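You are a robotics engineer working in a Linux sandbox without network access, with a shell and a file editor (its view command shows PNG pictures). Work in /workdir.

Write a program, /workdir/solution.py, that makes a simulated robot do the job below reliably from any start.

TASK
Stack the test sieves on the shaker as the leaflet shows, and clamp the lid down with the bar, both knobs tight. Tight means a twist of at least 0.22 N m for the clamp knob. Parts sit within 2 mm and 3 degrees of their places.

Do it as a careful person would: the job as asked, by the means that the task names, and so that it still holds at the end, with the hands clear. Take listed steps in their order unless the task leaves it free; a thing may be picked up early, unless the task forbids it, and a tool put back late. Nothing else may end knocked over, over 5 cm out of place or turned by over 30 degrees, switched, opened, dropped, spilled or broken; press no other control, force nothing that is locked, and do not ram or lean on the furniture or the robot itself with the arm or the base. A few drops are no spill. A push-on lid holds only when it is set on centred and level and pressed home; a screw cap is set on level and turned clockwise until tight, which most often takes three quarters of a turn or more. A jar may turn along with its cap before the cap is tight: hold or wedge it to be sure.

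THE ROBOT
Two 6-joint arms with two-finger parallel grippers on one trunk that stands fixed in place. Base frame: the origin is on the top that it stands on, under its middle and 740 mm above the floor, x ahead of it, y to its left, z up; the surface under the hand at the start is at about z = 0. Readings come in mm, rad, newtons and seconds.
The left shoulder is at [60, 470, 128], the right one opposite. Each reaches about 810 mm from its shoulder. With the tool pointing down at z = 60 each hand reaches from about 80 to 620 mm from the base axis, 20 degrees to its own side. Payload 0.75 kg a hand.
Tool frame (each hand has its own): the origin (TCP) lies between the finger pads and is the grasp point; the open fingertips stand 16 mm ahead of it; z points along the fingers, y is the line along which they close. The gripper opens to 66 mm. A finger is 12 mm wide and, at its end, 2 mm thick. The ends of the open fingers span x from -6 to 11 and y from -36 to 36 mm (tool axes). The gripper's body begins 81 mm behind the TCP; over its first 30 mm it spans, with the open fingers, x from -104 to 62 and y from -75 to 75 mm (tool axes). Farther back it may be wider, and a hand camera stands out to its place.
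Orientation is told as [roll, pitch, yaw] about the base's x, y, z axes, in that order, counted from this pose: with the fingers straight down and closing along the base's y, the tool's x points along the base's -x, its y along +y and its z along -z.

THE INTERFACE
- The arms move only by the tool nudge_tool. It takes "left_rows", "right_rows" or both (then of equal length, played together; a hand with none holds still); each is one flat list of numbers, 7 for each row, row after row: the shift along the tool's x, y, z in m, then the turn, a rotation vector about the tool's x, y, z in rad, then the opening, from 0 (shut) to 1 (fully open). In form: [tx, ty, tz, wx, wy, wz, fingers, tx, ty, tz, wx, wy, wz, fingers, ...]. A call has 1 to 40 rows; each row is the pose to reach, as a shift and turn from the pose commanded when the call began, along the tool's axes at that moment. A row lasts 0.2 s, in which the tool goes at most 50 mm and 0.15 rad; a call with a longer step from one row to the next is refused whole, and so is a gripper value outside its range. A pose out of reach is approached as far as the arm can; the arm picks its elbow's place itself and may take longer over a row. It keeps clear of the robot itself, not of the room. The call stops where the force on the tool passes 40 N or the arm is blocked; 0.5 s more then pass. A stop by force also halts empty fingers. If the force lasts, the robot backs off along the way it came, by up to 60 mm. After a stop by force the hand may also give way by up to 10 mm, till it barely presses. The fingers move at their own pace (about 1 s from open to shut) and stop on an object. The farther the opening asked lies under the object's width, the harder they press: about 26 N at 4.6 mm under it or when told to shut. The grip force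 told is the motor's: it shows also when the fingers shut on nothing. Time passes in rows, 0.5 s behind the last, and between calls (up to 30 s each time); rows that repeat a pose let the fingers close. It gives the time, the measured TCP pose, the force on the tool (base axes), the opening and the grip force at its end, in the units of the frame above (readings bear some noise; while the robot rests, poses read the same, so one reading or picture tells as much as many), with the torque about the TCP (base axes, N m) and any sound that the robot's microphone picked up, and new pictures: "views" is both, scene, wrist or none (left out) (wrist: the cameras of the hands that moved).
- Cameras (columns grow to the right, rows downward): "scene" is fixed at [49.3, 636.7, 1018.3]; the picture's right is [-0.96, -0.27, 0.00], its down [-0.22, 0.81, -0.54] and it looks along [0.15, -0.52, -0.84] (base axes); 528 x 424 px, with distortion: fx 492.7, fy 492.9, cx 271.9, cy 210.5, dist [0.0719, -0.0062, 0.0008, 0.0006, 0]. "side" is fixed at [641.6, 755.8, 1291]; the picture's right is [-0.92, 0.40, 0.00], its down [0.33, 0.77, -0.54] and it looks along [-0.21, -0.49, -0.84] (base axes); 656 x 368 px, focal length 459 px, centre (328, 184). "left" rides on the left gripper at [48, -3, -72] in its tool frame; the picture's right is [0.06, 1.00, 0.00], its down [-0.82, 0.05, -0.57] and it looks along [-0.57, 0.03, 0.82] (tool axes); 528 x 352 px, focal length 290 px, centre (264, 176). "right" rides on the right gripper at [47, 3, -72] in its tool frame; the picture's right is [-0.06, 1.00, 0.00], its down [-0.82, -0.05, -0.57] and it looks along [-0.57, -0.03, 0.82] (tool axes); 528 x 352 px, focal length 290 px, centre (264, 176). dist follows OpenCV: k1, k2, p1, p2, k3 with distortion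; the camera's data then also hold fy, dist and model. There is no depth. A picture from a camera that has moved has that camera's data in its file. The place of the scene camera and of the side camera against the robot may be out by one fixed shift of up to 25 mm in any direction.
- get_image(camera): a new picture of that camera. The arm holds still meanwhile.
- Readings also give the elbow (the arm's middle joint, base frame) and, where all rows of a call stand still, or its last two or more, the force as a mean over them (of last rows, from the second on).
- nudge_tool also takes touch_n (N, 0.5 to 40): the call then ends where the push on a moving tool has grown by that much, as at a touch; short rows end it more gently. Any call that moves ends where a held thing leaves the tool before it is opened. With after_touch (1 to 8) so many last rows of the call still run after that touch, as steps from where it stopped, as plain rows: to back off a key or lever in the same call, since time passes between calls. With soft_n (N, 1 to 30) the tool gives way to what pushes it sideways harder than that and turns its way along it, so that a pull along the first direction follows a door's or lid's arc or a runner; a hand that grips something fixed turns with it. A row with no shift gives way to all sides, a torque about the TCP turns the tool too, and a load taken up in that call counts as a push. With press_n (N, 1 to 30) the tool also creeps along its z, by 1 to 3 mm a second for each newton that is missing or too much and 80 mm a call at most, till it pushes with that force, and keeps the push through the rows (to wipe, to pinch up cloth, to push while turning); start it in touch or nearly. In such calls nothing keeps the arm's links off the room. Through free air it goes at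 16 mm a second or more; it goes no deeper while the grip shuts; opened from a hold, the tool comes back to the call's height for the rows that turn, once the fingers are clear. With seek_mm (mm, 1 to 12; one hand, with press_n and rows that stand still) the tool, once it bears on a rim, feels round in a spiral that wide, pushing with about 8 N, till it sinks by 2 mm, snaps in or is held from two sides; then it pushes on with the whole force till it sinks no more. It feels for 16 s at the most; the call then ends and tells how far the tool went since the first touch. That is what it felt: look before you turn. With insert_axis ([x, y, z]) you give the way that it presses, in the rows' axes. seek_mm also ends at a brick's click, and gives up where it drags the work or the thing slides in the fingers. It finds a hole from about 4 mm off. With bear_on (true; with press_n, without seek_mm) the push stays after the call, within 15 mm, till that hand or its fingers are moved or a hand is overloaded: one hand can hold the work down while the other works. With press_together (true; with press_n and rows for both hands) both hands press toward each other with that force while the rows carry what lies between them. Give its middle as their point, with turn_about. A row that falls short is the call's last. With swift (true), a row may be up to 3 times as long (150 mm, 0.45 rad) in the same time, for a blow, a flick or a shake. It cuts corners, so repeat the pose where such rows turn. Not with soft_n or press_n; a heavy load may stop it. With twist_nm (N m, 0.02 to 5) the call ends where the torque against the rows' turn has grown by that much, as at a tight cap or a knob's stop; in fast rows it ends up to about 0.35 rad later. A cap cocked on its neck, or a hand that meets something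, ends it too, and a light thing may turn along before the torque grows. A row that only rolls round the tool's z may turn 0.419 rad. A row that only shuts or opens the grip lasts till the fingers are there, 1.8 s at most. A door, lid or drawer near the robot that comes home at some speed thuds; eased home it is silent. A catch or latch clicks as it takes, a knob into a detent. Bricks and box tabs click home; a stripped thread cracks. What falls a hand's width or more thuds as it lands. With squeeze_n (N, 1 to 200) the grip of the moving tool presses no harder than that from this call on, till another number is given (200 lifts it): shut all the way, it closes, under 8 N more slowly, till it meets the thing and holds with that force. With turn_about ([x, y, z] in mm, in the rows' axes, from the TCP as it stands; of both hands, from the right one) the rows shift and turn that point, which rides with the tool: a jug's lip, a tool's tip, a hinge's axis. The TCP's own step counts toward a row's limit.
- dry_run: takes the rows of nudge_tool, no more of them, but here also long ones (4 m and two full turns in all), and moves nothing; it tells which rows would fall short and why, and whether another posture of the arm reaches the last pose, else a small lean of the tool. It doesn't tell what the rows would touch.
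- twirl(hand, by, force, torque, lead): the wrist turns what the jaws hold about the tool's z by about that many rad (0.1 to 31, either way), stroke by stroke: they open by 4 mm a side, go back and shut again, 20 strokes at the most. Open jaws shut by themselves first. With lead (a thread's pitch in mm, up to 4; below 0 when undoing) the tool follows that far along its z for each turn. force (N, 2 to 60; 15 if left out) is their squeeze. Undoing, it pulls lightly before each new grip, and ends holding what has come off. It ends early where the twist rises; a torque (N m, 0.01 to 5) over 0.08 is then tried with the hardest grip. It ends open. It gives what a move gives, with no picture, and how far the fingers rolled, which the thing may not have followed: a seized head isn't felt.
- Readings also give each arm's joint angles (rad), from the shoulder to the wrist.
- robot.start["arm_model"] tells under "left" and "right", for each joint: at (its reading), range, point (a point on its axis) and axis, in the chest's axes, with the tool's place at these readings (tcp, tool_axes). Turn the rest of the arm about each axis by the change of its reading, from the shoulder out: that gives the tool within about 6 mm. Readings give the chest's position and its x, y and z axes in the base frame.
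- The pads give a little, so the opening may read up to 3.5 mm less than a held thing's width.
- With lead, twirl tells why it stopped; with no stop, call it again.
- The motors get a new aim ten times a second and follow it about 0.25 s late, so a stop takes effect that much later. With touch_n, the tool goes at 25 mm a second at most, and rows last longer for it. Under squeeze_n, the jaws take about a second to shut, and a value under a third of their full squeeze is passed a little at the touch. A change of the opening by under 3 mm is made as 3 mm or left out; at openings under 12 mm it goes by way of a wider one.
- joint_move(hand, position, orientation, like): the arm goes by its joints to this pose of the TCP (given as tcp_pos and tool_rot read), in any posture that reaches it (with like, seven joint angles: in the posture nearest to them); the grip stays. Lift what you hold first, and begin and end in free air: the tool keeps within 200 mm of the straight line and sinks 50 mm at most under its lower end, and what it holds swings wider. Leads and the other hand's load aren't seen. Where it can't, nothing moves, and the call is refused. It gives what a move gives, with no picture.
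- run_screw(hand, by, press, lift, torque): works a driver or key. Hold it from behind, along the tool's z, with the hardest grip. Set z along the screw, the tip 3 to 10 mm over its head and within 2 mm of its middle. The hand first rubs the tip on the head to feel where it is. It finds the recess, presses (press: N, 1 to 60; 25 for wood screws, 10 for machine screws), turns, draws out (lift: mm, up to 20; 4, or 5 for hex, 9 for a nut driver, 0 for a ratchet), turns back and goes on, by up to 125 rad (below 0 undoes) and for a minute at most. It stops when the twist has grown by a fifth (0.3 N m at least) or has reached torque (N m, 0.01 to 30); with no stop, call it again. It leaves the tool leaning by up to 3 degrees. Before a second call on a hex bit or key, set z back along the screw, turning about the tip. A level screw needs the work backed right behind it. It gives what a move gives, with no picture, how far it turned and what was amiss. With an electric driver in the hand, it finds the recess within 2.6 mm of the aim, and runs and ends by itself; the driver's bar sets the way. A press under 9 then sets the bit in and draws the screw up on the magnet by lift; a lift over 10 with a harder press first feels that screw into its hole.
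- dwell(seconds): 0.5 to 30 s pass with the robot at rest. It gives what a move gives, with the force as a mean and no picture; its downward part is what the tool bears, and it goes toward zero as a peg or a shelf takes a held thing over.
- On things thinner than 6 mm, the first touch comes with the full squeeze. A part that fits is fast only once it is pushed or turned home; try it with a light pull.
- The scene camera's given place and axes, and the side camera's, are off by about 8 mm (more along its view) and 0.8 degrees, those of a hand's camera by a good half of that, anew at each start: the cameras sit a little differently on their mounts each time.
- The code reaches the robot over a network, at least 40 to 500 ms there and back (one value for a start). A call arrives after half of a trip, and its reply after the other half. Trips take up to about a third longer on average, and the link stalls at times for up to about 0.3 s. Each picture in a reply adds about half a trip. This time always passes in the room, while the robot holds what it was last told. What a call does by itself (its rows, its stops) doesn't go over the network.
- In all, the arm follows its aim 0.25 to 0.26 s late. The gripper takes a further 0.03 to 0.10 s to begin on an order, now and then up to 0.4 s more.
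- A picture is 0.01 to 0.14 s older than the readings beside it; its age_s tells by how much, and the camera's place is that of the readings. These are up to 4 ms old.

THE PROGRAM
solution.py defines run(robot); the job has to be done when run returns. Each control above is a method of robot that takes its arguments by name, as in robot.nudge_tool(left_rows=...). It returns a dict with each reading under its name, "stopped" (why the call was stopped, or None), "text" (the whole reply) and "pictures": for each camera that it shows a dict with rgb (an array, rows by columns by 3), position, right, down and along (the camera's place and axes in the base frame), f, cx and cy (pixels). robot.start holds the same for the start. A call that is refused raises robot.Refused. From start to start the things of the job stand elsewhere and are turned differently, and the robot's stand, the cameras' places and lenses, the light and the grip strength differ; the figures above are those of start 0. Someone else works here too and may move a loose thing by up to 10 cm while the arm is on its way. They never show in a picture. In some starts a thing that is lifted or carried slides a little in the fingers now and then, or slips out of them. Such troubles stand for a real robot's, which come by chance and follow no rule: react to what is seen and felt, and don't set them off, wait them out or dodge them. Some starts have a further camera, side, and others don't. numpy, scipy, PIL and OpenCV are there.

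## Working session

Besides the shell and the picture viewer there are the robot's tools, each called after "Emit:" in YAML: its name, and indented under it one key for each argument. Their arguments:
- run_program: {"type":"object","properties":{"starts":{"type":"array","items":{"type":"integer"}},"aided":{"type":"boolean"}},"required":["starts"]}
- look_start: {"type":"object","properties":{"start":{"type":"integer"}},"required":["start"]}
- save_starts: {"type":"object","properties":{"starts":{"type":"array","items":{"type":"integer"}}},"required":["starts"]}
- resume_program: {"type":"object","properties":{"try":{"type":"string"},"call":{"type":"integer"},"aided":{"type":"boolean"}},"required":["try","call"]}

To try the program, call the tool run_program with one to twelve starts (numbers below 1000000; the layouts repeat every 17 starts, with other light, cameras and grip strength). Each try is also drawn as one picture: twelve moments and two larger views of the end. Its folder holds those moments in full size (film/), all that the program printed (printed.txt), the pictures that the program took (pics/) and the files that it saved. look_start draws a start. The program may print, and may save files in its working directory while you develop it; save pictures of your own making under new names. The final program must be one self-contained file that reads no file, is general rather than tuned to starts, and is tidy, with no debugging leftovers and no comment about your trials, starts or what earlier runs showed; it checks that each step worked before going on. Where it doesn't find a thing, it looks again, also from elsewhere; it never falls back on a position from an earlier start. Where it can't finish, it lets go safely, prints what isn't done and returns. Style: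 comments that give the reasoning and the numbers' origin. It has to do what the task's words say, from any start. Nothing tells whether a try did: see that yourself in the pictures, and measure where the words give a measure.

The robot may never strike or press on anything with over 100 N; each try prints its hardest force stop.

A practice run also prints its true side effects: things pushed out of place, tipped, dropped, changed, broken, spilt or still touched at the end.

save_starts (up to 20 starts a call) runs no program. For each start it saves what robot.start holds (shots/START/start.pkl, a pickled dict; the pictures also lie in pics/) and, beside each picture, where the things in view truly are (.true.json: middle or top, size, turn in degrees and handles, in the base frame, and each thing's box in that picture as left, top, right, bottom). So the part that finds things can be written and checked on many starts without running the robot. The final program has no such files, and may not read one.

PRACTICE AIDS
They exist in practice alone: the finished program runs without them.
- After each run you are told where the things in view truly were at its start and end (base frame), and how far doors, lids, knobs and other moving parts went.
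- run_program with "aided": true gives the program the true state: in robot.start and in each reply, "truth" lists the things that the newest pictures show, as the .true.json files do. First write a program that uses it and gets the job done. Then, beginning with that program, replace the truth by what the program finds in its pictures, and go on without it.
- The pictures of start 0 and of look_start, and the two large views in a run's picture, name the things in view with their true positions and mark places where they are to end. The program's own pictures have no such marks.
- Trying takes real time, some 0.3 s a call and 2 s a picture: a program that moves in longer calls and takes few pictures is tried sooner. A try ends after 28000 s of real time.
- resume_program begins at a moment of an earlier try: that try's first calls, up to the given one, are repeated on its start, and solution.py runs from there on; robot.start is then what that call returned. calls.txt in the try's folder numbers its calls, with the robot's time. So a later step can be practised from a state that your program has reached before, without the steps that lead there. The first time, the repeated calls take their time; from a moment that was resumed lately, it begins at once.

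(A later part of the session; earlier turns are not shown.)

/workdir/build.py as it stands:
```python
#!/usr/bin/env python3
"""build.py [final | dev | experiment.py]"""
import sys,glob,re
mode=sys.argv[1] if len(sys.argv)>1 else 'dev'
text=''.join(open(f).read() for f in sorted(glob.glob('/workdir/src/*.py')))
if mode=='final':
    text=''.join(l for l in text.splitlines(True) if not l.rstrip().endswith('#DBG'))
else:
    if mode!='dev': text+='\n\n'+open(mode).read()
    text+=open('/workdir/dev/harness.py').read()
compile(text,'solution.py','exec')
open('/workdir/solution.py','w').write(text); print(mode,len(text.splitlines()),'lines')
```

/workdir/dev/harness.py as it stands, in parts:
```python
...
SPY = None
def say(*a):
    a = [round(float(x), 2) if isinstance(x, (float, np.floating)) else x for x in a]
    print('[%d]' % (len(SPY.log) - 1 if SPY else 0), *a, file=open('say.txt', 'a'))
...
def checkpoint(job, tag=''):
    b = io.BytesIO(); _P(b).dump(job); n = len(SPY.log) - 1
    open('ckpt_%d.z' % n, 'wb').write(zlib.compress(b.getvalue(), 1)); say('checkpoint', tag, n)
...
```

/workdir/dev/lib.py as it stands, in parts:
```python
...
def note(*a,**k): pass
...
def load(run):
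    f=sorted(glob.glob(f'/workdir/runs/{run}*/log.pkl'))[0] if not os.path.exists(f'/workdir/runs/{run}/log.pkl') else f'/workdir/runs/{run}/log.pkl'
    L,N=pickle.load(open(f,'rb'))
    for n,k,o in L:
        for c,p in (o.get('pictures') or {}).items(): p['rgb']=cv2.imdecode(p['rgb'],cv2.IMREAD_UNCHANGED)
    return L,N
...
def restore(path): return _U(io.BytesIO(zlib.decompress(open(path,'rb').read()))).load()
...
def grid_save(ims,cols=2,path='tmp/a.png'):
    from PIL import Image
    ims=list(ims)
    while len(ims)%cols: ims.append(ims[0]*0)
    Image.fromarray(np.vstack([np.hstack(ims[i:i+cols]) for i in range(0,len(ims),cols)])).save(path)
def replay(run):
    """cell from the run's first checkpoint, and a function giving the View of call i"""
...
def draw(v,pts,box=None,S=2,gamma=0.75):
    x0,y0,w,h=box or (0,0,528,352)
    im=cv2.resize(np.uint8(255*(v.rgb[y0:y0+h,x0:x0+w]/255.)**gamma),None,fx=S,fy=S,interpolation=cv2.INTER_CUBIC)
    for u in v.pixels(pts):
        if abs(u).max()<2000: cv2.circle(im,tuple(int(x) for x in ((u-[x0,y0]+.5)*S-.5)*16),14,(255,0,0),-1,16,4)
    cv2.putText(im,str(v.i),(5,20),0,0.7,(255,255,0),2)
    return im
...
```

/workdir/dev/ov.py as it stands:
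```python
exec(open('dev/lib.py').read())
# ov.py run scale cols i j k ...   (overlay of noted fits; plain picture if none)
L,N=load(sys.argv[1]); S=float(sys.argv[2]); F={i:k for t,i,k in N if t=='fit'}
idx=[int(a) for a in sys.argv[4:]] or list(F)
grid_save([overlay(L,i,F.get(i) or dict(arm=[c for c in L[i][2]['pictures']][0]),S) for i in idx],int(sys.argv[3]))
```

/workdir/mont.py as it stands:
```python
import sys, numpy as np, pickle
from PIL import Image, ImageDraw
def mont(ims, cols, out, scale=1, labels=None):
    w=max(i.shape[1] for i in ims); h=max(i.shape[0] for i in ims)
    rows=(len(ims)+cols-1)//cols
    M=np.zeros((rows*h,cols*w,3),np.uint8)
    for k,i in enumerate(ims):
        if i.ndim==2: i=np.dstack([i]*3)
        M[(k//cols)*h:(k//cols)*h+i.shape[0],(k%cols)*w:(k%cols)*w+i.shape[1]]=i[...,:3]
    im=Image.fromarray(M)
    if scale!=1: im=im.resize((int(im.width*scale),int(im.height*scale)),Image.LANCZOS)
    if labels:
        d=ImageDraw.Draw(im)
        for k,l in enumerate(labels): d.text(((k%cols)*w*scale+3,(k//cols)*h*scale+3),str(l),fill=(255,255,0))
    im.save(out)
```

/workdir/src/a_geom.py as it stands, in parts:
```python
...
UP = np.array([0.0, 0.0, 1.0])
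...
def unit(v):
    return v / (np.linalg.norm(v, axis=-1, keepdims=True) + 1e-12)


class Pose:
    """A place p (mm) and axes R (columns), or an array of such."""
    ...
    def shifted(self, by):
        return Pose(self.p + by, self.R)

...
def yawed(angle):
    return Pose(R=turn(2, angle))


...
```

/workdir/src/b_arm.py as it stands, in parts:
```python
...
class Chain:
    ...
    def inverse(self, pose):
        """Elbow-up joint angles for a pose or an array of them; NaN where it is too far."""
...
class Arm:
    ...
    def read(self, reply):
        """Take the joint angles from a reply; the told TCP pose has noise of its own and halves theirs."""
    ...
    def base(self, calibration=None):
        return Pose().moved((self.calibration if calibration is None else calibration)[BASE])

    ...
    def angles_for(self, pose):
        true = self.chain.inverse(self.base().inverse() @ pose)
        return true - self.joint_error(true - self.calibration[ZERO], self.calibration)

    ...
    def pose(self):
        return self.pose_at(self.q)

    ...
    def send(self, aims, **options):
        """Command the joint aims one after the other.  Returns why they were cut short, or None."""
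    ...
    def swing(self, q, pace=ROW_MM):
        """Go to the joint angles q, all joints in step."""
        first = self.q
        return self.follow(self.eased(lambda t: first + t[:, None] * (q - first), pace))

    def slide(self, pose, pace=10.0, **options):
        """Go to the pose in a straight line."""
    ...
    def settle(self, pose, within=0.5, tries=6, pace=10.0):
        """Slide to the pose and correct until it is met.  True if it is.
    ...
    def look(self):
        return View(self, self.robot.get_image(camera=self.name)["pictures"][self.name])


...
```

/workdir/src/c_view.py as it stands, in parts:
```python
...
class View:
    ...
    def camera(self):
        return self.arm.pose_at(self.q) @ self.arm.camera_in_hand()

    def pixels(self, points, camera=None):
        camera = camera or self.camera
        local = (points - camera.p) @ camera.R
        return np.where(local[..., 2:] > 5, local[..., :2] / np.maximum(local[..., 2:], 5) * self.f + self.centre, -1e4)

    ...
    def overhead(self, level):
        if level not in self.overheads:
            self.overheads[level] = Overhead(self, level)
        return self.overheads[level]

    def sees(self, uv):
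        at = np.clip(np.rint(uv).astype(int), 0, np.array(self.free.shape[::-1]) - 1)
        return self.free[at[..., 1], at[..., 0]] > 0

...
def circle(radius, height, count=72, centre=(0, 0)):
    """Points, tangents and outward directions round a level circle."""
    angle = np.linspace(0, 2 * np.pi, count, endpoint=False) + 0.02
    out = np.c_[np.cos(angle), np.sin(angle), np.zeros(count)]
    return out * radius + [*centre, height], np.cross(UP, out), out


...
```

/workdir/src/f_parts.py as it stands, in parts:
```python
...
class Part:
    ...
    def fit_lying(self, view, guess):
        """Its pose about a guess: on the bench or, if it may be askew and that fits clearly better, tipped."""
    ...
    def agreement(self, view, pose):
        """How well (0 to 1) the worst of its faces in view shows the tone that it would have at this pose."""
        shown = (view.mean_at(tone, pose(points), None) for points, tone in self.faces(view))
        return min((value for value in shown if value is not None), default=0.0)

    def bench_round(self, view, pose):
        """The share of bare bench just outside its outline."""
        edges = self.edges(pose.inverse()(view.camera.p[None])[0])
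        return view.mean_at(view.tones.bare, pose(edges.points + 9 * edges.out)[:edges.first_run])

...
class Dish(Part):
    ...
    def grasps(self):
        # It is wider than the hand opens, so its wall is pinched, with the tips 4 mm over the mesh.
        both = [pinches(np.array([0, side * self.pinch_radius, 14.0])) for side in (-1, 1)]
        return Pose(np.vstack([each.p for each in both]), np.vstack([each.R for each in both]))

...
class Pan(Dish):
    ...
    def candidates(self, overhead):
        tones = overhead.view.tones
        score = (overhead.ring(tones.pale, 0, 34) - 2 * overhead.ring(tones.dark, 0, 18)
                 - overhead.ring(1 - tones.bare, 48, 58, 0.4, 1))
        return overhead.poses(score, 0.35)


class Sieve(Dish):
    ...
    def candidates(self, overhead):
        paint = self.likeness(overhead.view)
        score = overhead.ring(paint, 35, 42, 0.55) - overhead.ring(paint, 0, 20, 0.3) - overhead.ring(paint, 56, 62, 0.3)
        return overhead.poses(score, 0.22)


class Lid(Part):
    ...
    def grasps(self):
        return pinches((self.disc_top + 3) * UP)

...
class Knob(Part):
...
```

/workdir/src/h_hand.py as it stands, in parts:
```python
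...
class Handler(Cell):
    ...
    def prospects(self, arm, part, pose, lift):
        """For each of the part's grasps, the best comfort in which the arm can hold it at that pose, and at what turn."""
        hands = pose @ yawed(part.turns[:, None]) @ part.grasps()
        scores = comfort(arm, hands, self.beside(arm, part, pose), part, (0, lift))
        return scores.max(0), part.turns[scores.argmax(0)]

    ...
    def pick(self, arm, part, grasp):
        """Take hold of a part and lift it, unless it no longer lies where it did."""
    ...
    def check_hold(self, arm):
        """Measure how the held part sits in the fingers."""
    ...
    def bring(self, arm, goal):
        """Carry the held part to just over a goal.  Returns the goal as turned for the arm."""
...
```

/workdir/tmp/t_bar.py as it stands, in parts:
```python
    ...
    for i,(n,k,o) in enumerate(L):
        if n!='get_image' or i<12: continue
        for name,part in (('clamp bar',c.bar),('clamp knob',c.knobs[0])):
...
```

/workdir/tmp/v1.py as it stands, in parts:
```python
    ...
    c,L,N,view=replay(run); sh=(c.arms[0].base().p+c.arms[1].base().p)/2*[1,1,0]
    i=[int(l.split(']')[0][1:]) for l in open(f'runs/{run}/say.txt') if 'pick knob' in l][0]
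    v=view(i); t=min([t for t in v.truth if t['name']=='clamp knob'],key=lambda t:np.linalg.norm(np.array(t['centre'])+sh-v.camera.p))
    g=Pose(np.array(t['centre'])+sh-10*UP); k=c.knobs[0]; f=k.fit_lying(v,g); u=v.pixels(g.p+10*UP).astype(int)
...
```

```bash
cd /workdir; cat > dev/lg.sh <<'E'
#!/bin/bash
# lg.sh RUN from to : compact log between two call numbers
awk -v a=$2 -v b=$3 '{n=substr($1,2)+0} n>=a && n<=b' /workdir/runs/$1/say.txt | grep -vE '^\[[0-9]+\]       ' | sed 's/  */ /g; s/\[ /[/g; s/ \]/]/g; s/; the commanded pose is now the measured one//' | cut -c1-170
E
chmod +x dev/lg.sh; for s in 3 6 8 9 11; do echo == $s; grep -E "SETBACK|!!" runs/024_start$s/say.txt | grep -v "torque grew" | cut -c1-130; done
```

```text
== 3
[127]    !! nudge_tool stopped in row 7 (left hand): the held thing left the tool; the commanded pose is now the measured one []
[127] SETBACK the purple sieve slipped out of the fingers
[139]    !! nudge_tool stopped in row 10 (left hand): the held thing left the tool; the commanded pose is now the measured one []
[139] SETBACK the purple sieve slipped out of the fingers
[269] SETBACK the green sieve is not where it was
[283] SETBACK it isn't clear how the green sieve sits in the fingers
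[400]    !! nudge_tool stopped in row 11 (right hand): the held thing left the tool; the commanded pose is now the measured one []
[400] SETBACK the bar slipped out of the fingers
[681] SETBACK the knob isn't down on the bar
[693]    !! nudge_tool stopped in row 7 (left hand): the force on the tool passed its limit at 40 N (the readings are from after t
[701]    !! nudge_tool stopped in row 5 (left hand): the force on the tool passed its limit at 40 N (the readings are from after t
[716]    !! nudge_tool stopped in row 7 (left hand): the force on the tool passed its limit at 40 N (the readings are from after t
[723]    !! nudge_tool stopped in row 4 (left hand): the held thing left the tool; the commanded pose is now the measured one []
[723] SETBACK the knob slipped out of the fingers
== 6
[256] SETBACK it isn't clear how the green sieve sits in the fingers
[330]    !! nudge_tool stopped in row 7 (right hand): the held thing left the tool; the commanded pose is now the measured one []
[330] SETBACK the lid slipped out of the fingers
== 8
[321] SETBACK the knob slipped out of the fingers
== 9
[115] SETBACK the purple sieve is not where it was
[182]    !! nudge_tool stopped in row 10 (left hand): the held thing left the tool; the commanded pose is now the measured one []
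[182] SETBACK the blue sieve slipped out of the fingers
[568] SETBACK the knob has left its stud
== 11
[171]    !! nudge_tool stopped in row 6 (left hand): the held thing left the tool; the commanded pose is now the measured one []
[171] SETBACK the blue sieve slipped out of the fingers
[205]    !! nudge_tool stopped in row 9 (right hand): the held thing left the tool; the commanded pose is now the measured one []
[205] SETBACK the red sieve slipped out of the fingers
[245]    !! nudge_tool stopped in row 7 (left hand): the held thing left the tool; the commanded pose is now the measured one []
[245] SETBACK the green sieve slipped out of the fingers
```

```bash
cd /workdir; dev/lg.sh 024_start3 590 726 | grep -v route; echo; dev/lg.sh 024_start9 515 578| grep -v route; echo; dev/lg.sh 024_start8 312 324
```

```text
[596] stroke 5.38 None 32.5 [0.11 0.14 -2.57] 0.07
[604] stroke 10.75 None 34.4 [-0.67 0.32 -2.14] 0.08
[611] stroke 16.12 None 34.4 [0.64 -0.42 -1.17] 0.03
[619] stroke 21.5 None 34.4 [0.36 -0.02 1.15] 0.13
[627] stroke 26.88 None 34.4 [0.2 -0.06 1.27] 0.03
[635] stroke 32.25 None 34.4 [0.9 -0.57 3.] 0.02
[643] stroke 37.62 None 34.4 [0.14 0.09 2.66] 0.09
[650] !! nudge_tool stopped in row 19 (left hand): the torque grew by the amount asked []
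[650] stroke 43.0 stopped in row 19 (l 34.4 [0.06 0. -0.36] -0.15
[678] twists [0. 0.14 0.02 0.18 0.22 0.24 0.16 0.33 0.29 0.31 0.33 0.41 0.44]
[681] inspect knob [1.67 -1.71 4.21 1.78 -0.28 0.] share 0.65 scores 52.77 30.15
[681] SETBACK the knob isn't down on the bar
[681] PLAN knob 22.14 22.14 left tilt 10 to [0. -78. 228.]
[685] pick knob [0.05 0.37 -1.33 -4.27 -1.43 -0.01] [1.71 -79.34 222.88]
[688] at [0.18 0.13 2.24 -0.28 -0.15 0.06]
[689] pick knob [-1.42 2.02 -1.9 4.64 1.9 -0.] [0.29 -77.32 220.98]
[691] at [-0.02 0.17 2.52 -0.23 -0.02 0.04]
[692] width 35.0 27.9
[693] !! nudge_tool stopped in row 7 (left hand): the force on the tool passed its limit at 40 N (the readings are from after the stop) []
[694] hold [42. 48.] w 35.0 [-0.35 -0.05 1.61 0.06 0.59 0.08] share 0.6
[694] bring 10.15 [1.03 0.42 0.89 -0.01 1.66 -2.78]
[696] hold [47. 51.] w 35.0 [-0.36 0.04 0.99 -0.03 0.41 -0.04] share 0.74
[701] !! nudge_tool stopped in row 5 (left hand): the force on the tool passed its limit at 40 N (the readings are from after the stop) []
[702] over [0.5 -0.32 -2.28] down [0.45 -0.22 -2.32 0.37 0.05 0.05]
[704] eased [0.46 -0.22 -6.53 0.24 -0.44 0.] top [0.31 -0.3 0.] share 0.77
[707] inspect knob [0.63 -0. -6.97 1.53 -0.04 -0.] share 0.72 scores 58.6 18.76
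[707] PLAN knob 22.15 22.15 left tilt 10 to [0. -78. 228.]
[710] pick knob [0.25 -0.89 -0.12 -2.75 0.14 -0.] [0.87 -78.89 220.92]
[711] at [-0.85 0.22 2.83 -0.24 -0.29 -0.07]
[712] pick knob [-0.63 -0.02 0.14 -0.63 -0.22 -0.] [0.25 -78.92 221.05]
[714] at [-0.03 0.4 -0.6 0.15 0.12 -0.02]
[715] width 34.4 28.3
[716] !! nudge_tool stopped in row 7 (left hand): the force on the tool passed its limit at 40 N (the readings are from after the stop) []
[717] hold [41. 46.] w 34.1 [-0.28 0.18 1.22 0.03 1.28 -0.02] share 0.68
[717] bring 10.14 [1.02 0.44 0.88 -0.01 1.67 -2.78]
[719] hold SLID [32. 49.] w 34.7 [-1.21 0.07 3.5 -0.21 4.27 -0.2] share 0.71
[723] !! nudge_tool stopped in row 4 (left hand): the held thing left the tool []
[723] SETBACK the knob slipped out of the fingers

[525] twists [0. 0.2 0.2 0.23 0.3 0.31 0.21 0.18 0.16 0.23 0.25 0.35 0.4 0.41 0.5]
[528] inspect knob [0.04 -0.43 1.25 -0.28 0.11 -0.] share 0.82 scores 67.52 65.79
[528] checkpoint screw the left knob tight 528
[528] PLAN knob 20.16 20.16 left tilt 20 to [0. -78. 228.]
[532] pick knob [-1. 0.58 1.07 -0.04 -0.03 0.] [117.87 6.78 0.78]
[535] at [0.21 0.08 1.26 -0.1 -0.09 -0.17]
[536] pick knob [0.05 0.11 0.19 0.04 -0.02 0.] [117.92 6.89 0.96]
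[537] at [0.45 0.32 -0.46 0.05 -0.12 0.12]
[538] width 34.7 30.1
[540] hold [46. 48.] w 34.7 [-0.07 -0.28 0.06 -0.07 -0.48 -0.1] share 0.85
[540] bring 10.25 [0.98 0.3 1.15 0.07 1.38 2.75]
[544] hold [42. 44.] w 34.7 [-0.05 0.01 -0.19 0.01 -0.18 0.03] share 0.72
[546] over [0.2 0.1 5.37] down [-0.18 -0.17 1.04 -0.21 -0.01 0.25]
[548] eased [0.14 -0.18 1.13 -0.88 -0.91 -0.] top [-0.18 0.13 0.] share 0.71
[551] inspect knob [-0.23 -0.65 0.31 -1.61 -1.21 -0.] share 0.76 scores 64.35 61.73
[551] checkpoint knob on 551
[551] STROKE left 22 tilt 10.0 [1.11 0.59 0.66 -0.26 1.85 1.37] [0.97 0.6 0.65 0.1 1.86 -1.29]
[561] stroke 2.75 None 34.3 [2.12 -0.11 1.49] 0.0
[568] SETBACK the knob has left its stud
[577] found knob [227.28 13.12 -0.37] 0.02
[577] checkpoint failure 577
[578] cpu 35.15 time 1411.7

[318] over [-0.26 0.1 5.98] down [-0.52 0.97 1.99 -0.16 -0.23 -0.12]
[320] eased [-2.68 -10.15 -0.3 -57.76 0.3 -0.02] top [-2.58 6.77 0.] share 0.63
[321] SETBACK the knob slipped out of the fingers
```

```bash
cd /workdir; cat > tmp/q5.py <<'E'
exec(open('dev/lib.py').read())
import re
for run in sorted(glob.glob('runs/02[1-4]_*')):
    run=os.path.basename(run); lines=open(f'runs/{run}/say.txt').read().splitlines()
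    E=[j for j,l in enumerate(lines) if ' eased ' in l]
    if not E: continue
    L,N=pickle.load(open(f'runs/{run}/log.pkl','rb'))
    def kn(i): return [(t['centre'],t['tilt']) for t in L[i][2].get('truth') or [] if t['name']=='clamp knob' and t['centre'][2]>225 and t['centre'][2]!=230]
    for j in E:
        i=int(lines[j].split(']')[0][1:]); pl=[l for l in lines[:j] if 'PLAN knob' in l][-1].split()
        ov=[l for l in lines[:j] if ' over ' in l][-1]; ih=int([l for l in lines[:j] if ' hold ' in l][-1].split(']')[0][1:])
        sq=lambda s:re.sub(' +',' ',s)
        print(run[2:],pl[5][0],pl[7],sq(ov.split('down')[1]).split(']')[0][:22],'|',sq(lines[j].split('eased')[1].split('top')[0]),kn(ih),kn(i))
E
python tmp/q5.py; python dev/ov.py 024_start8 1.2 2 315 320
```

```text
1_start0 l 0  [-0.3 0.55 -0.79 -0.0 |  [-0.43 0.47 -0.41 -0.27 -0.15 -0. ]  [([329.0, 97.0, 252.0], 1)] [([328.0, 98.0, 238.0], 0)]
1_start2 l 0  [ 0.05 0.38 0.1 -0.28 |  [ 0.11 0.12 0.42 -0.25 0.12 0. ]  [([328.0, 99.0, 254.0], 0)] [([328.0, 98.0, 238.0], 0)]
2_start0 r 0  [ 0.14 0.14 1.19 0.46 |  [-1. -0.52 2.13 -0.85 1.72 0. ]  [([327.0, -58.0, 251.0], 0)] [([328.0, -58.0, 238.0], 0)]
3_start1 l 10  [ 0.42 0.74 0.59 -0.1 |  [ 1.62 0.42 2. -1.19 -2.34 -0. ]  [([329.0, 49.0, 251.0], 0)] [([328.0, 48.0, 238.0], 0)]
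3_start1 r 0  [-0.32 -0. 0.24 0.28  |  [ 0.1 0.33 0.74 0.14 -0.26 0. ]  [([326.0, -108.0, 254.0], 1)] [([328.0, -108.0, 238.0], 0)]
3_start4 l 20  [ 0.29 -0.17 -0.27 -0 |  [-0.13 0.29 -0.56 -0.12 0.21 -0. ]  [([328.0, -2.0, 254.0], 0)] [([328.0, -2.0, 238.0], 0)]
3_start5 l 0  [-0.33 0.24 -0.4 -0.3 |  [-0.37 -0.03 -0.28 -0.66 0.16 -0. ]  [([329.0, 98.0, 251.0], 0)] [([328.0, 98.0, 238.0], 0)]
3_start5 r 0  [ 0.13 0.2 0.28 0.41  |  [ 1.19 -0.92 1.72 -1.5 -1.16 -0. ]  [([328.0, -58.0, 253.0], 0)] [([328.0, -58.0, 238.0], 0)]
3_start7 l 0  [ 0.31 0.17 0.12 -0.1 |  [ 0.41 0. 0.27 0.12 0.05 -0. ]  [([328.0, 198.0, 251.0], 0)] [([328.0, 198.0, 238.0], 0)]
3_start7 l 10  [-0.21 0.26 1.22 -0.5 |  [ 0.16 -0.17 1.08 -0.53 -0.33 0. ]  [([326.0, 42.0, 254.0], 1)] [([328.0, 42.0, 238.0], 0)]
4_start11 l 30  [ 0.24 -0.03 0.41 0.0 |  [ 1.13 -0.36 0.26 -1.54 -2.4 0. ]  [([279.0, 199.0, 249.0], 0)] [([278.0, 198.0, 238.0], 0)]
4_start11 r 20  [ 0.34 -0.32 0.35 0.3 |  [ 0.19 -0.22 0.3 -0.17 0.42 0. ]  [([277.0, 41.0, 258.0], 1)] [([278.0, 42.0, 238.0], 0)]
4_start12 l 0  [ 0.43 0.19 0.22 0.09 |  [-0.61 0.05 1.43 -0.1 1.21 -0. ]  [([328.0, 99.0, 253.0], 0)] [([328.0, 98.0, 238.0], 0)]
4_start12 l 30  [ 0.21 -0.07 0.34 -0. |  [ 0.4 0.3 0.08 0.38 -0.7 0. ]  [([329.0, -58.0, 250.0], 0)] [([328.0, -58.0, 238.0], 0)]
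4_start13 l 20  [ 0.04 0.09 0.13 -0.0 |  [-0.06 -0.33 0.39 -1.26 0.77 0. ]  [([329.0, 198.0, 251.0], 0)] [([328.0, 198.0, 238.0], 0)]
4_start13 l 10  [-0.1 -0.03 0.45 -0.0 |  [-0.07 -1.24 1.81 -2.31 1.21 0. ]  [([327.0, 43.0, 252.0], 0)] [([328.0, 42.0, 238.0], 0)]
4_start3 l 30  [ 0.07 -0.08 0.51 0.1 |  [-0.13 -0.14 0.43 0.31 0.42 -0. ]  [([328.0, 200.0, 249.0], 0)] [([328.0, 198.0, 238.0], 0)]
4_start3 l 10  [ 0.41 0. 1.69 -0.55  |  [ 0.39 0.39 1.17 0.71 -0.71 -0. ]  [([328.0, 44.0, 251.0], 1)] [([328.0, 42.0, 238.0], 0)]
4_start3 l 10  [ 0.45 -0.22 -2.32 0. |  [ 0.46 -0.22 -6.53 0.24 -0.44 0. ]  [] []
4_start6 l 0  [ 0.03 -0.03 0.26 -0. |  [-0.92 0.01 1.18 -0.18 1.01 0. ]  [([328.0, 198.0, 249.0], 1)] [([328.0, 198.0, 238.0], 0)]
4_start6 l 20  [ 0.2 0.09 1.16 -0.24 |  [ 0.84 0.25 1.14 -0.21 -2.07 0. ]  [([329.0, 44.0, 249.0], 1)] [([328.0, 42.0, 238.0], 0)]
4_start8 l 0  [-0.52 0.97 1.99 -0.1 |  [ -2.68 -10.15 -0.3 -57.76 0.3 -0.02]  [([277.0, 49.0, 253.0], 0)] []
4_start9 l 0  [0.02 0.13 0.42 0.1 0 |  [ 0.01 -0.17 0.84 -0.06 0.18 -0. ]  [([329.0, 198.0, 251.0], 0)] [([328.0, 198.0, 238.0], 0)]
4_start9 l 20  [-0.18 -0.17 1.04 -0. |  [ 0.14 -0.18 1.13 -0.88 -0.91 -0. ]  [([328.0, 43.0, 252.0], 0)] [([328.0, 42.0, 238.0], 0)]Traceback (most recent call last):
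  File "/workdir/dev/ov.py", line 5, in <module>
    grid_save([overlay(L,i,F.get(i) or dict(arm=[c for c in L[i][2]['pictures']][0]),S) for i in idx],int(sys.argv[3]))
                                                ~~~~~~~~~~~~~~~~~~~~~~~~~~~~~~~~^^^
IndexError: list index out of range
```

View /workdir/tmp/a.png

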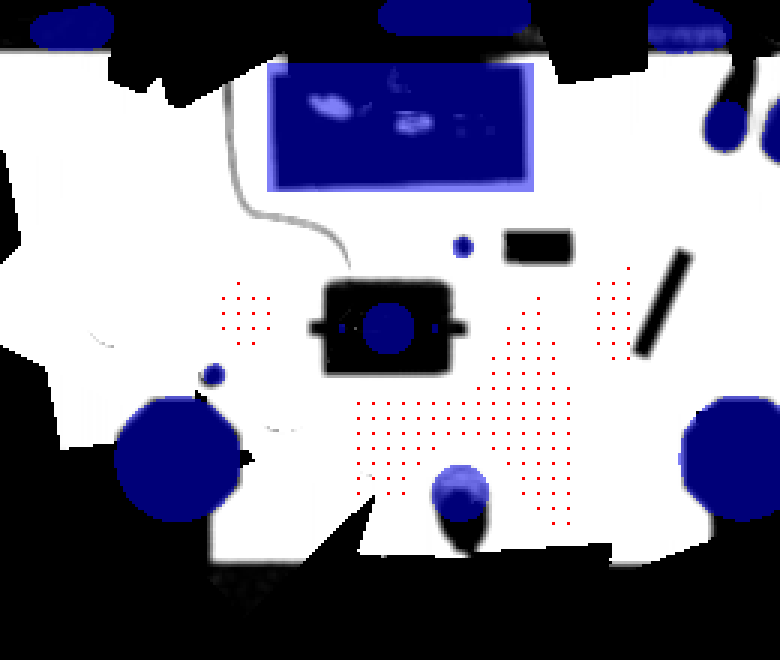

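```bash
cd /workdir; cat > dev/e8.py <<'E'
def kt():
    o = SPY.log[-1][2]
    return [(t['centre'], t['tilt'], t['yaw']) for t in o.get('truth') or [] if t['name'] == 'clamp knob' and t['centre'][2] > 200]
def run(robot):
    job = restore('/workdir/runs/021_start0/ckpt_312.z'); JOB.append(job)
    for a in job.arms: a.read(robot.start); a.shunned = []
    knob = job.knobs[0] if job.knobs[0].pose.p[1] > job.knobs[1].pose.p[1] else job.knobs[1]
    goal = Pose([0, 78, 228]); arm = job.arms[0]
    sc, turns = job.prospects(arm, knob, knob.pose, 65)
    job.pick(arm, knob, yawed(turns[0]) @ knob.grasps()[0])
    place = job.bring(arm, goal); job.check_hold(arm)
    hand = place @ arm.hold.inverse()
    if arm.angles_for(hand)[5] < 0: place = place @ yawed(2.5); hand = place @ arm.hold.inverse(); arm.swing(arm.angles_for(hand.shifted(10 * UP)))
    checkpoint(job, 'over'); note('place', p=place.p, R=place.R)
    def rep(tag, look=True):
        f = np.array(robot.dwell(seconds=0.5)[arm.name + '_force'])
        if look: arm.look()
        say(tag, arm.pose.p - hand.p, 'F', f.round(0), 'w', arm.width, kt() if look else '')
    for off, ang in (((0, 0), 0), ((1.5, 0), 0.3), ((0, 1.5), 0.6), ((0, -2.8), 1.2), ((-2.8, 0), 1.2), ((2.8, 0), 1.2)):
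        h = hand.shifted([*off, 0]); say('---', off, ang)
        arm.settle(h.shifted(6 * UP), within=0.4); rep('over')
        arm.slide(h.shifted(-3 * UP), pace=3, learn=False); rep(' down')
        if ang:
            d = np.r_[np.zeros(5), -ang]; q = arm.q
            arm.send(np.array([arm.aim + d * t for t in np.linspace(0.1, 1, 10)] + [arm.aim + d] * 2)); rep(' turned')
        at = arm.pose
        arm.slide(at.shifted(7 * UP), pace=3, learn=False); rep(' pulled')
        if arm.pose.p[2] - at.p[2] < 4.5:
            arm.slide(at, pace=3, learn=False)
        if ang:
            arm.send(np.array([arm.aim - d * t for t in np.linspace(0.1, 1.1, 11)] + [arm.aim - 1.1 * d] * 2)); rep(' back')
        arm.slide(arm.pose.shifted(7 * UP), pace=3, learn=False); job.check_hold(arm); hand = place @ arm.hold.inverse()
E
./build.py dev/e8.py
```

```text
dev/e8.py 2008 lines
```

Emit:
resume_program:
  try: "021_start0"
  call: 312
  aided: true

```text
start 0: the program ran to its end; ended at 988 s after 132 calls; force stops 0; side effects: sv knob1 is still touched; picture: runs/025_start0/film.png
truly, at the start (base frame, mm): sieve pan middle [235.0, -206.0, 14.0], turned 29.0 degrees; test sieve middle [119.0, 222.0, 14.0], turned -82.0 degrees; test sieve middle [91.0, -292.0, 14.0], turned -44.0 degrees; test sieve middle [502.0, 436.0, 14.0], turned 64.0 degrees; test sieve middle [120.0, -78.0, 14.0], turned 91.0 degrees; test sieve middle [331.0, 388.0, 14.0], turned 166.0 degrees; test sieve middle [486.0, -55.0, 14.0], turned -175.0 degrees; sieve lid middle [444.0, -384.0, 13.0], turned -140.0 degrees; clamp bar middle [428.0, -215.0, 20.0], turned -105.0 degrees; clamp knob middle [460.0, 38.0, 10.0], turned 22.0 degrees; clamp knob middle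 [288.0, 201.0, 10.0], turned -38.0 degrees; bar rest middle [428.0, -215.0, 7.0], turned -105.0 degrees
truly, at the end (base frame, mm): sieve pan middle [328.0, 20.0, 56.0], turned -141.0 degrees; test sieve middle [328.0, 20.0, 76.0], turned 109.0 degrees; test sieve middle [329.0, 20.0, 96.0], turned 117.0 degrees; test sieve middle [329.0, 20.0, 116.0], turned 134.0 degrees; test sieve middle [328.0, 20.0, 136.0], turned 59.0 degrees; test sieve middle [328.0, 21.0, 156.0], turned -53.0 degrees; test sieve middle [328.0, 21.0, 176.0], turned 162.0 degrees; sieve lid middle [328.0, 20.0, 195.0], turned 103.0 degrees; clamp bar middle [328.0, 21.0, 214.0], turned 90.0 degrees; clamp knob middle [460.0, 38.0, 10.0], turned 22.0 degrees; clamp knob middle [328.0, 97.0, 252.0], turned -49.0 degrees; leaflet middle [662.0, 28.0, 133.0], turned -93.0 degrees; bar rest middle [428.0, -215.0, 7.0], turned -105.0 degrees
```

```bash
cd /workdir; dev/lg.sh 025_start0 0 999 | grep -v route | cut -c1-140
```

```text
[4] pick knob [0.13 -0.59 -0.2 0.03 -0.02 -0.] [-40.23 181.84 -0.88]
[5] at [0.77 0.12 1.48 -0.01 0.05 0.28]
[6] pick knob [-0.34 0.08 0.3 -0. -0.01 -0.] [-40.57 181.92 -0.58]
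[9] at [0.66 -0.16 0.86 0.04 -0.17 0.2]
[10] width 34.0 26.5
[12] hold [62. 63.] w 34.0 [-0.52 0.22 -0.12 -0.04 -0.25 -0.05] share 0.96
[12] bring 10.19 [0.91 0.35 1. 0.09 1.78 1.81]
[18] hold [50. 53.] w 34.0 [0.29 -0. -0.28 -0.08 0.19 -0.] share 0.78
[18] checkpoint over 18
[18] --- (0, 0) 0
[26] over [-0.36 -0.02 6.43] F [0. -1. -1.] w 34.0 [([327.0, 97.0, 245.0], 0, -58.0)]
[29] down [-0.22 1.1 -0.6] F [5. -5. 4.] w 34.0 [([328.0, 98.0, 238.0], 0, -57.0)]
[32] pulled [-0.9 2.1 7.6] F [1. -3. 0.] w 34.0 [([327.0, 99.0, 246.0], 0, -57.0)]
[34] hold [50. 53.] w 34.0 [-0.07 0.02 -0.23 -0.04 0.22 -0.01] share 0.76
[34] --- (1.5, 0) 0.3
[39] over [1.74 0.04 5.02] F [-4. 6. -6.] w 34.0 [([330.0, 97.0, 244.0], 0, -57.0)]
[42] down [-0.34 0.9 0.39] F [-2. 2. 0.] w 33.8 [([328.0, 98.0, 238.0], 0, -56.0)]
[45] turned [-0.46 0.87 0.37] F [-3. 3. -1.] w 33.8 [([328.0, 98.0, 238.0], 0, -73.0)]
[48] pulled [-0.1 0.76 0.79] F [-6. 9. -15.] w 33.8 [([328.0, 98.0, 238.0], 0, -73.0)]
[52] back [-0.33 0.88 0.53] F [2. -1. 2.] w 33.8 [([328.0, 98.0, 238.0], 0, -55.0)]
[54] hold [52. 52.] w 33.8 [0.13 -0.01 0.37 0.03 0.48 -0.01] share 0.78
[54] --- (0, 1.5) 0.6
[59] over [0.1 1.77 7.08] F [-1. 1. -2.] w 33.8 [([328.0, 99.0, 245.0], 1, -56.0)]
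[62] down [-0.35 0.94 -0.09] F [6. -8. 9.] w 33.8 [([328.0, 98.0, 238.0], 0, -56.0)]
[65] turned [-0.46 1. 0.18] F [-10. 12. -13.] w 33.8 [([328.0, 98.0, 238.0], 0, -90.0)]
[68] pulled [-0.21 0.92 0.23] F [5. -7. 1.] w 33.8 [([328.0, 98.0, 238.0], 0, -90.0)]
[72] back [-0.17 0.59 0.28] F [-0. 0. -2.] w 33.8 [([328.0, 98.0, 238.0], 0, -52.0)]
[74] hold [50. 53.] w 33.8 [0.04 -0.04 -0.09 -0.1 0.33 0.02] share 0.75
[74] --- (0, -2.8) 1.2
[82] over [0.6 -2.81 6.36] F [1. -2. -1.] w 33.8 [([329.0, 95.0, 244.0], 1, -56.0)]
[85] down [-0.67 -2.13 1.67] F [3. -5. 5.] w 33.8 [([328.0, 95.0, 239.0], 0, -56.0)]
[88] turned [-1.63 -1.95 1.51] F [-1. 1. 0.] w 33.8 [([327.0, 95.0, 239.0], 1, -125.0)]
[91] pulled [-2.47 -0.91 10.46] F [3. -4. 2.] w 33.8 [([326.0, 96.0, 248.0], 1, -125.0)]
[94] back [-2.39 -0.68 10.97] F [-1. 1. -1.] w 33.8 [([326.0, 97.0, 249.0], 0, -50.0)]
[96] hold [52. 54.] w 33.8 [-0.1 -0. 0.13 0.01 0.02 0.] share 0.82
[96] --- (-2.8, 0) 1.2
[99] over [-2.68 0.26 5.89] F [-3. 4. -5.] w 33.8 [([325.0, 98.0, 244.0], 1, -56.0)]
[102] down [-3.72 0.87 1.44] F [2. -2. 1.] w 33.8 [([324.0, 98.0, 239.0], 0, -56.0)]
[105] turned [-3.92 1.04 1.43] F [3. -4. 4.] w 33.8 [([324.0, 98.0, 239.0], 1, -125.0)]
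[108] pulled [-4.84 2.35 9.65] F [-2. 3. -4.] w 33.8 [([323.0, 99.0, 248.0], 1, -125.0)]
[111] back [-4.99 2.54 10.32] F [1. -2. -0.] w 33.8 [([323.0, 100.0, 248.0], 0, -49.0)]
[113] hold [53. 54.] w 33.8 [-0.23 0.02 0.31 -0.01 -0.23 0.] share 0.81
[113] --- (2.8, 0) 1.2
[118] over [2.94 0.2 6.11] F [7. -9. 8.] w 33.8 [([331.0, 97.0, 244.0], 0, -56.0)]
[121] down [2.41 0.24 1.28] F [10. -13. 14.] w 33.8 [([330.0, 97.0, 239.0], 1, -56.0)]
[124] turned [1.32 -0.31 1.29] F [2. -1. 3.] w 33.8 [([329.0, 97.0, 239.0], 1, -124.0)]
[127] pulled [0.56 0.86 8.04] F [-7. 9. -10.] w 34.0 [([328.0, 98.0, 246.0], 4, -125.0)]
[130] back [1.08 0.15 7.91] F [-3. 4. -4.] w 34.0 [([328.0, 96.0, 246.0], 4, -49.0)]
[132] hold [46. 54.] w 34.0 [0.17 -0.01 1.24 0.01 1.24 -0.02] share 0.73
[132] cpu 2.53 time None
```

```bash
cd /workdir; cat > tmp/v2.py <<'E'
exec(open('dev/lib.py').read())
c,L,N,view=replay('024_start10'); sh=(c.arms[0].base().p+c.arms[1].base().p)/2*[1,1,0]
k=Knob('knob'); g=Pose(np.array([46,293,0.])+sh); ims=[]
for i,(n,kw,o) in enumerate(L):
    if n!='get_image': continue
    v=view(i); uv=v.pixels(g.p+15*UP)
    if 0<uv[0]<528 and 0<uv[1]<352:
        f=k.fit_lying(v,g); cand=[np.linalg.norm(x.p-g.p).round() for x in k.candidates(v.overhead(0))]
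        print(i,v.arm.name,uv.round(),v.sees(uv),'elev',unit(v.camera.p-g.p)[2].round(2),'sh',round(f.share,2),round(f.in_view,2),round(k.agreement(v,f.pose),2),round(k.bench_round(v,f.pose),2),cand)
        ims.append(draw(v,g(circle(25,0,20)[0]),S=0.8))
grid_save(ims[:9],3)
for k2 in c.knobs:
    if not k2.pose: k2.pose=g; c.__class__=Job; print([c.prospects(a,k2,g,65)[0] for a in c.arms])
E
python tmp/v2.py
```

```text
6 left [236. 267.] True elev 0.65 sh 0.93 1.0 0.13 0.79 [np.float64(382.0), np.float64(10.0), np.float64(273.0)]
9 left [411. 210.] False elev 0.69 sh 0.0 0.0 0.0 0.0 [np.float64(380.0)]
11 left [326. 338.] True elev 0.78 sh 1.0 0.72 0.13 0.89 [np.float64(11.0)]
13 left [399. 283.] False elev 0.72 sh 1.0 0.3 0.0 1.0 [np.float64(377.0)]
18 left [128. 279.] True elev 0.9 sh 1.0 0.8 0.16 1.0 [np.float64(377.0), np.float64(282.0), np.float64(8.0)]
22 left [ 77. 195.] False elev 0.81 sh 0.0 0.0 0.0 0.0 [np.float64(286.0)]
26 left [480. 266.] False elev 0.74 sh 0.0 0.0 0.0 0.0 [np.float64(377.0)]
29 left [ 27. 305.] False elev 0.78 sh 0.0 0.0 0.0 0.0 [np.float64(378.0)]
32 right [523. 159.] False elev 0.59 sh 0.0 0.0 0.0 0.0 [np.float64(370.0), np.float64(409.0), np.float64(530.0), np.float64(646.0)]
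35 right [107. 101.] True elev 0.68 sh 1.0 1.0 0.37 0.97 [np.float64(9.0), np.float64(526.0), np.float64(296.0)]
39 right [107. 202.] False elev 0.7 sh 0.0 0.0 0.0 0.0 [np.float64(377.0), np.float64(273.0), np.float64(332.0)]
46 right [48. 74.] True elev 0.77 sh 1.0 1.0 0.72 0.99 [np.float64(376.0), np.float64(9.0)]
53 right [ 16. 287.] False elev 0.63 sh 0.0 0.0 0.0 0.0 [np.float64(531.0)]
63 left [ 36. 222.] False elev 0.74 sh 0.0 0.0 0.0 0.0 [np.float64(377.0), np.float64(287.0)]
67 left [160. 286.] True elev 0.75 sh 1.0 1.0 0.13 1.0 [np.float64(376.0), np.float64(12.0), np.float64(75.0), np.float64(532.0)]
69 left [125. 315.] True elev 0.87 sh 1.0 1.0 0.31 1.0 [np.float64(279.0), np.float64(6.0)]
74 right [ 14. 287.] False elev 0.63 sh 0.0 0.0 0.0 0.0 [np.float64(529.0)]
88 left [118.  91.] True elev 0.93 sh 1.0 1.0 0.0 1.0 [np.float64(376.0), np.float64(96.0), np.float64(283.0)]
91 right [  5. 334.] False elev 0.56 sh 0.0 0.0 0.0 0.0 [np.float64(674.0)]
[array([-267.14, -266.93, -266.84, -266.81, -266.64, -266.79, -266.54]), array([-104.53, -104.53, -104.53, -104.53, -104.53, -104.53, -104.53])]
```

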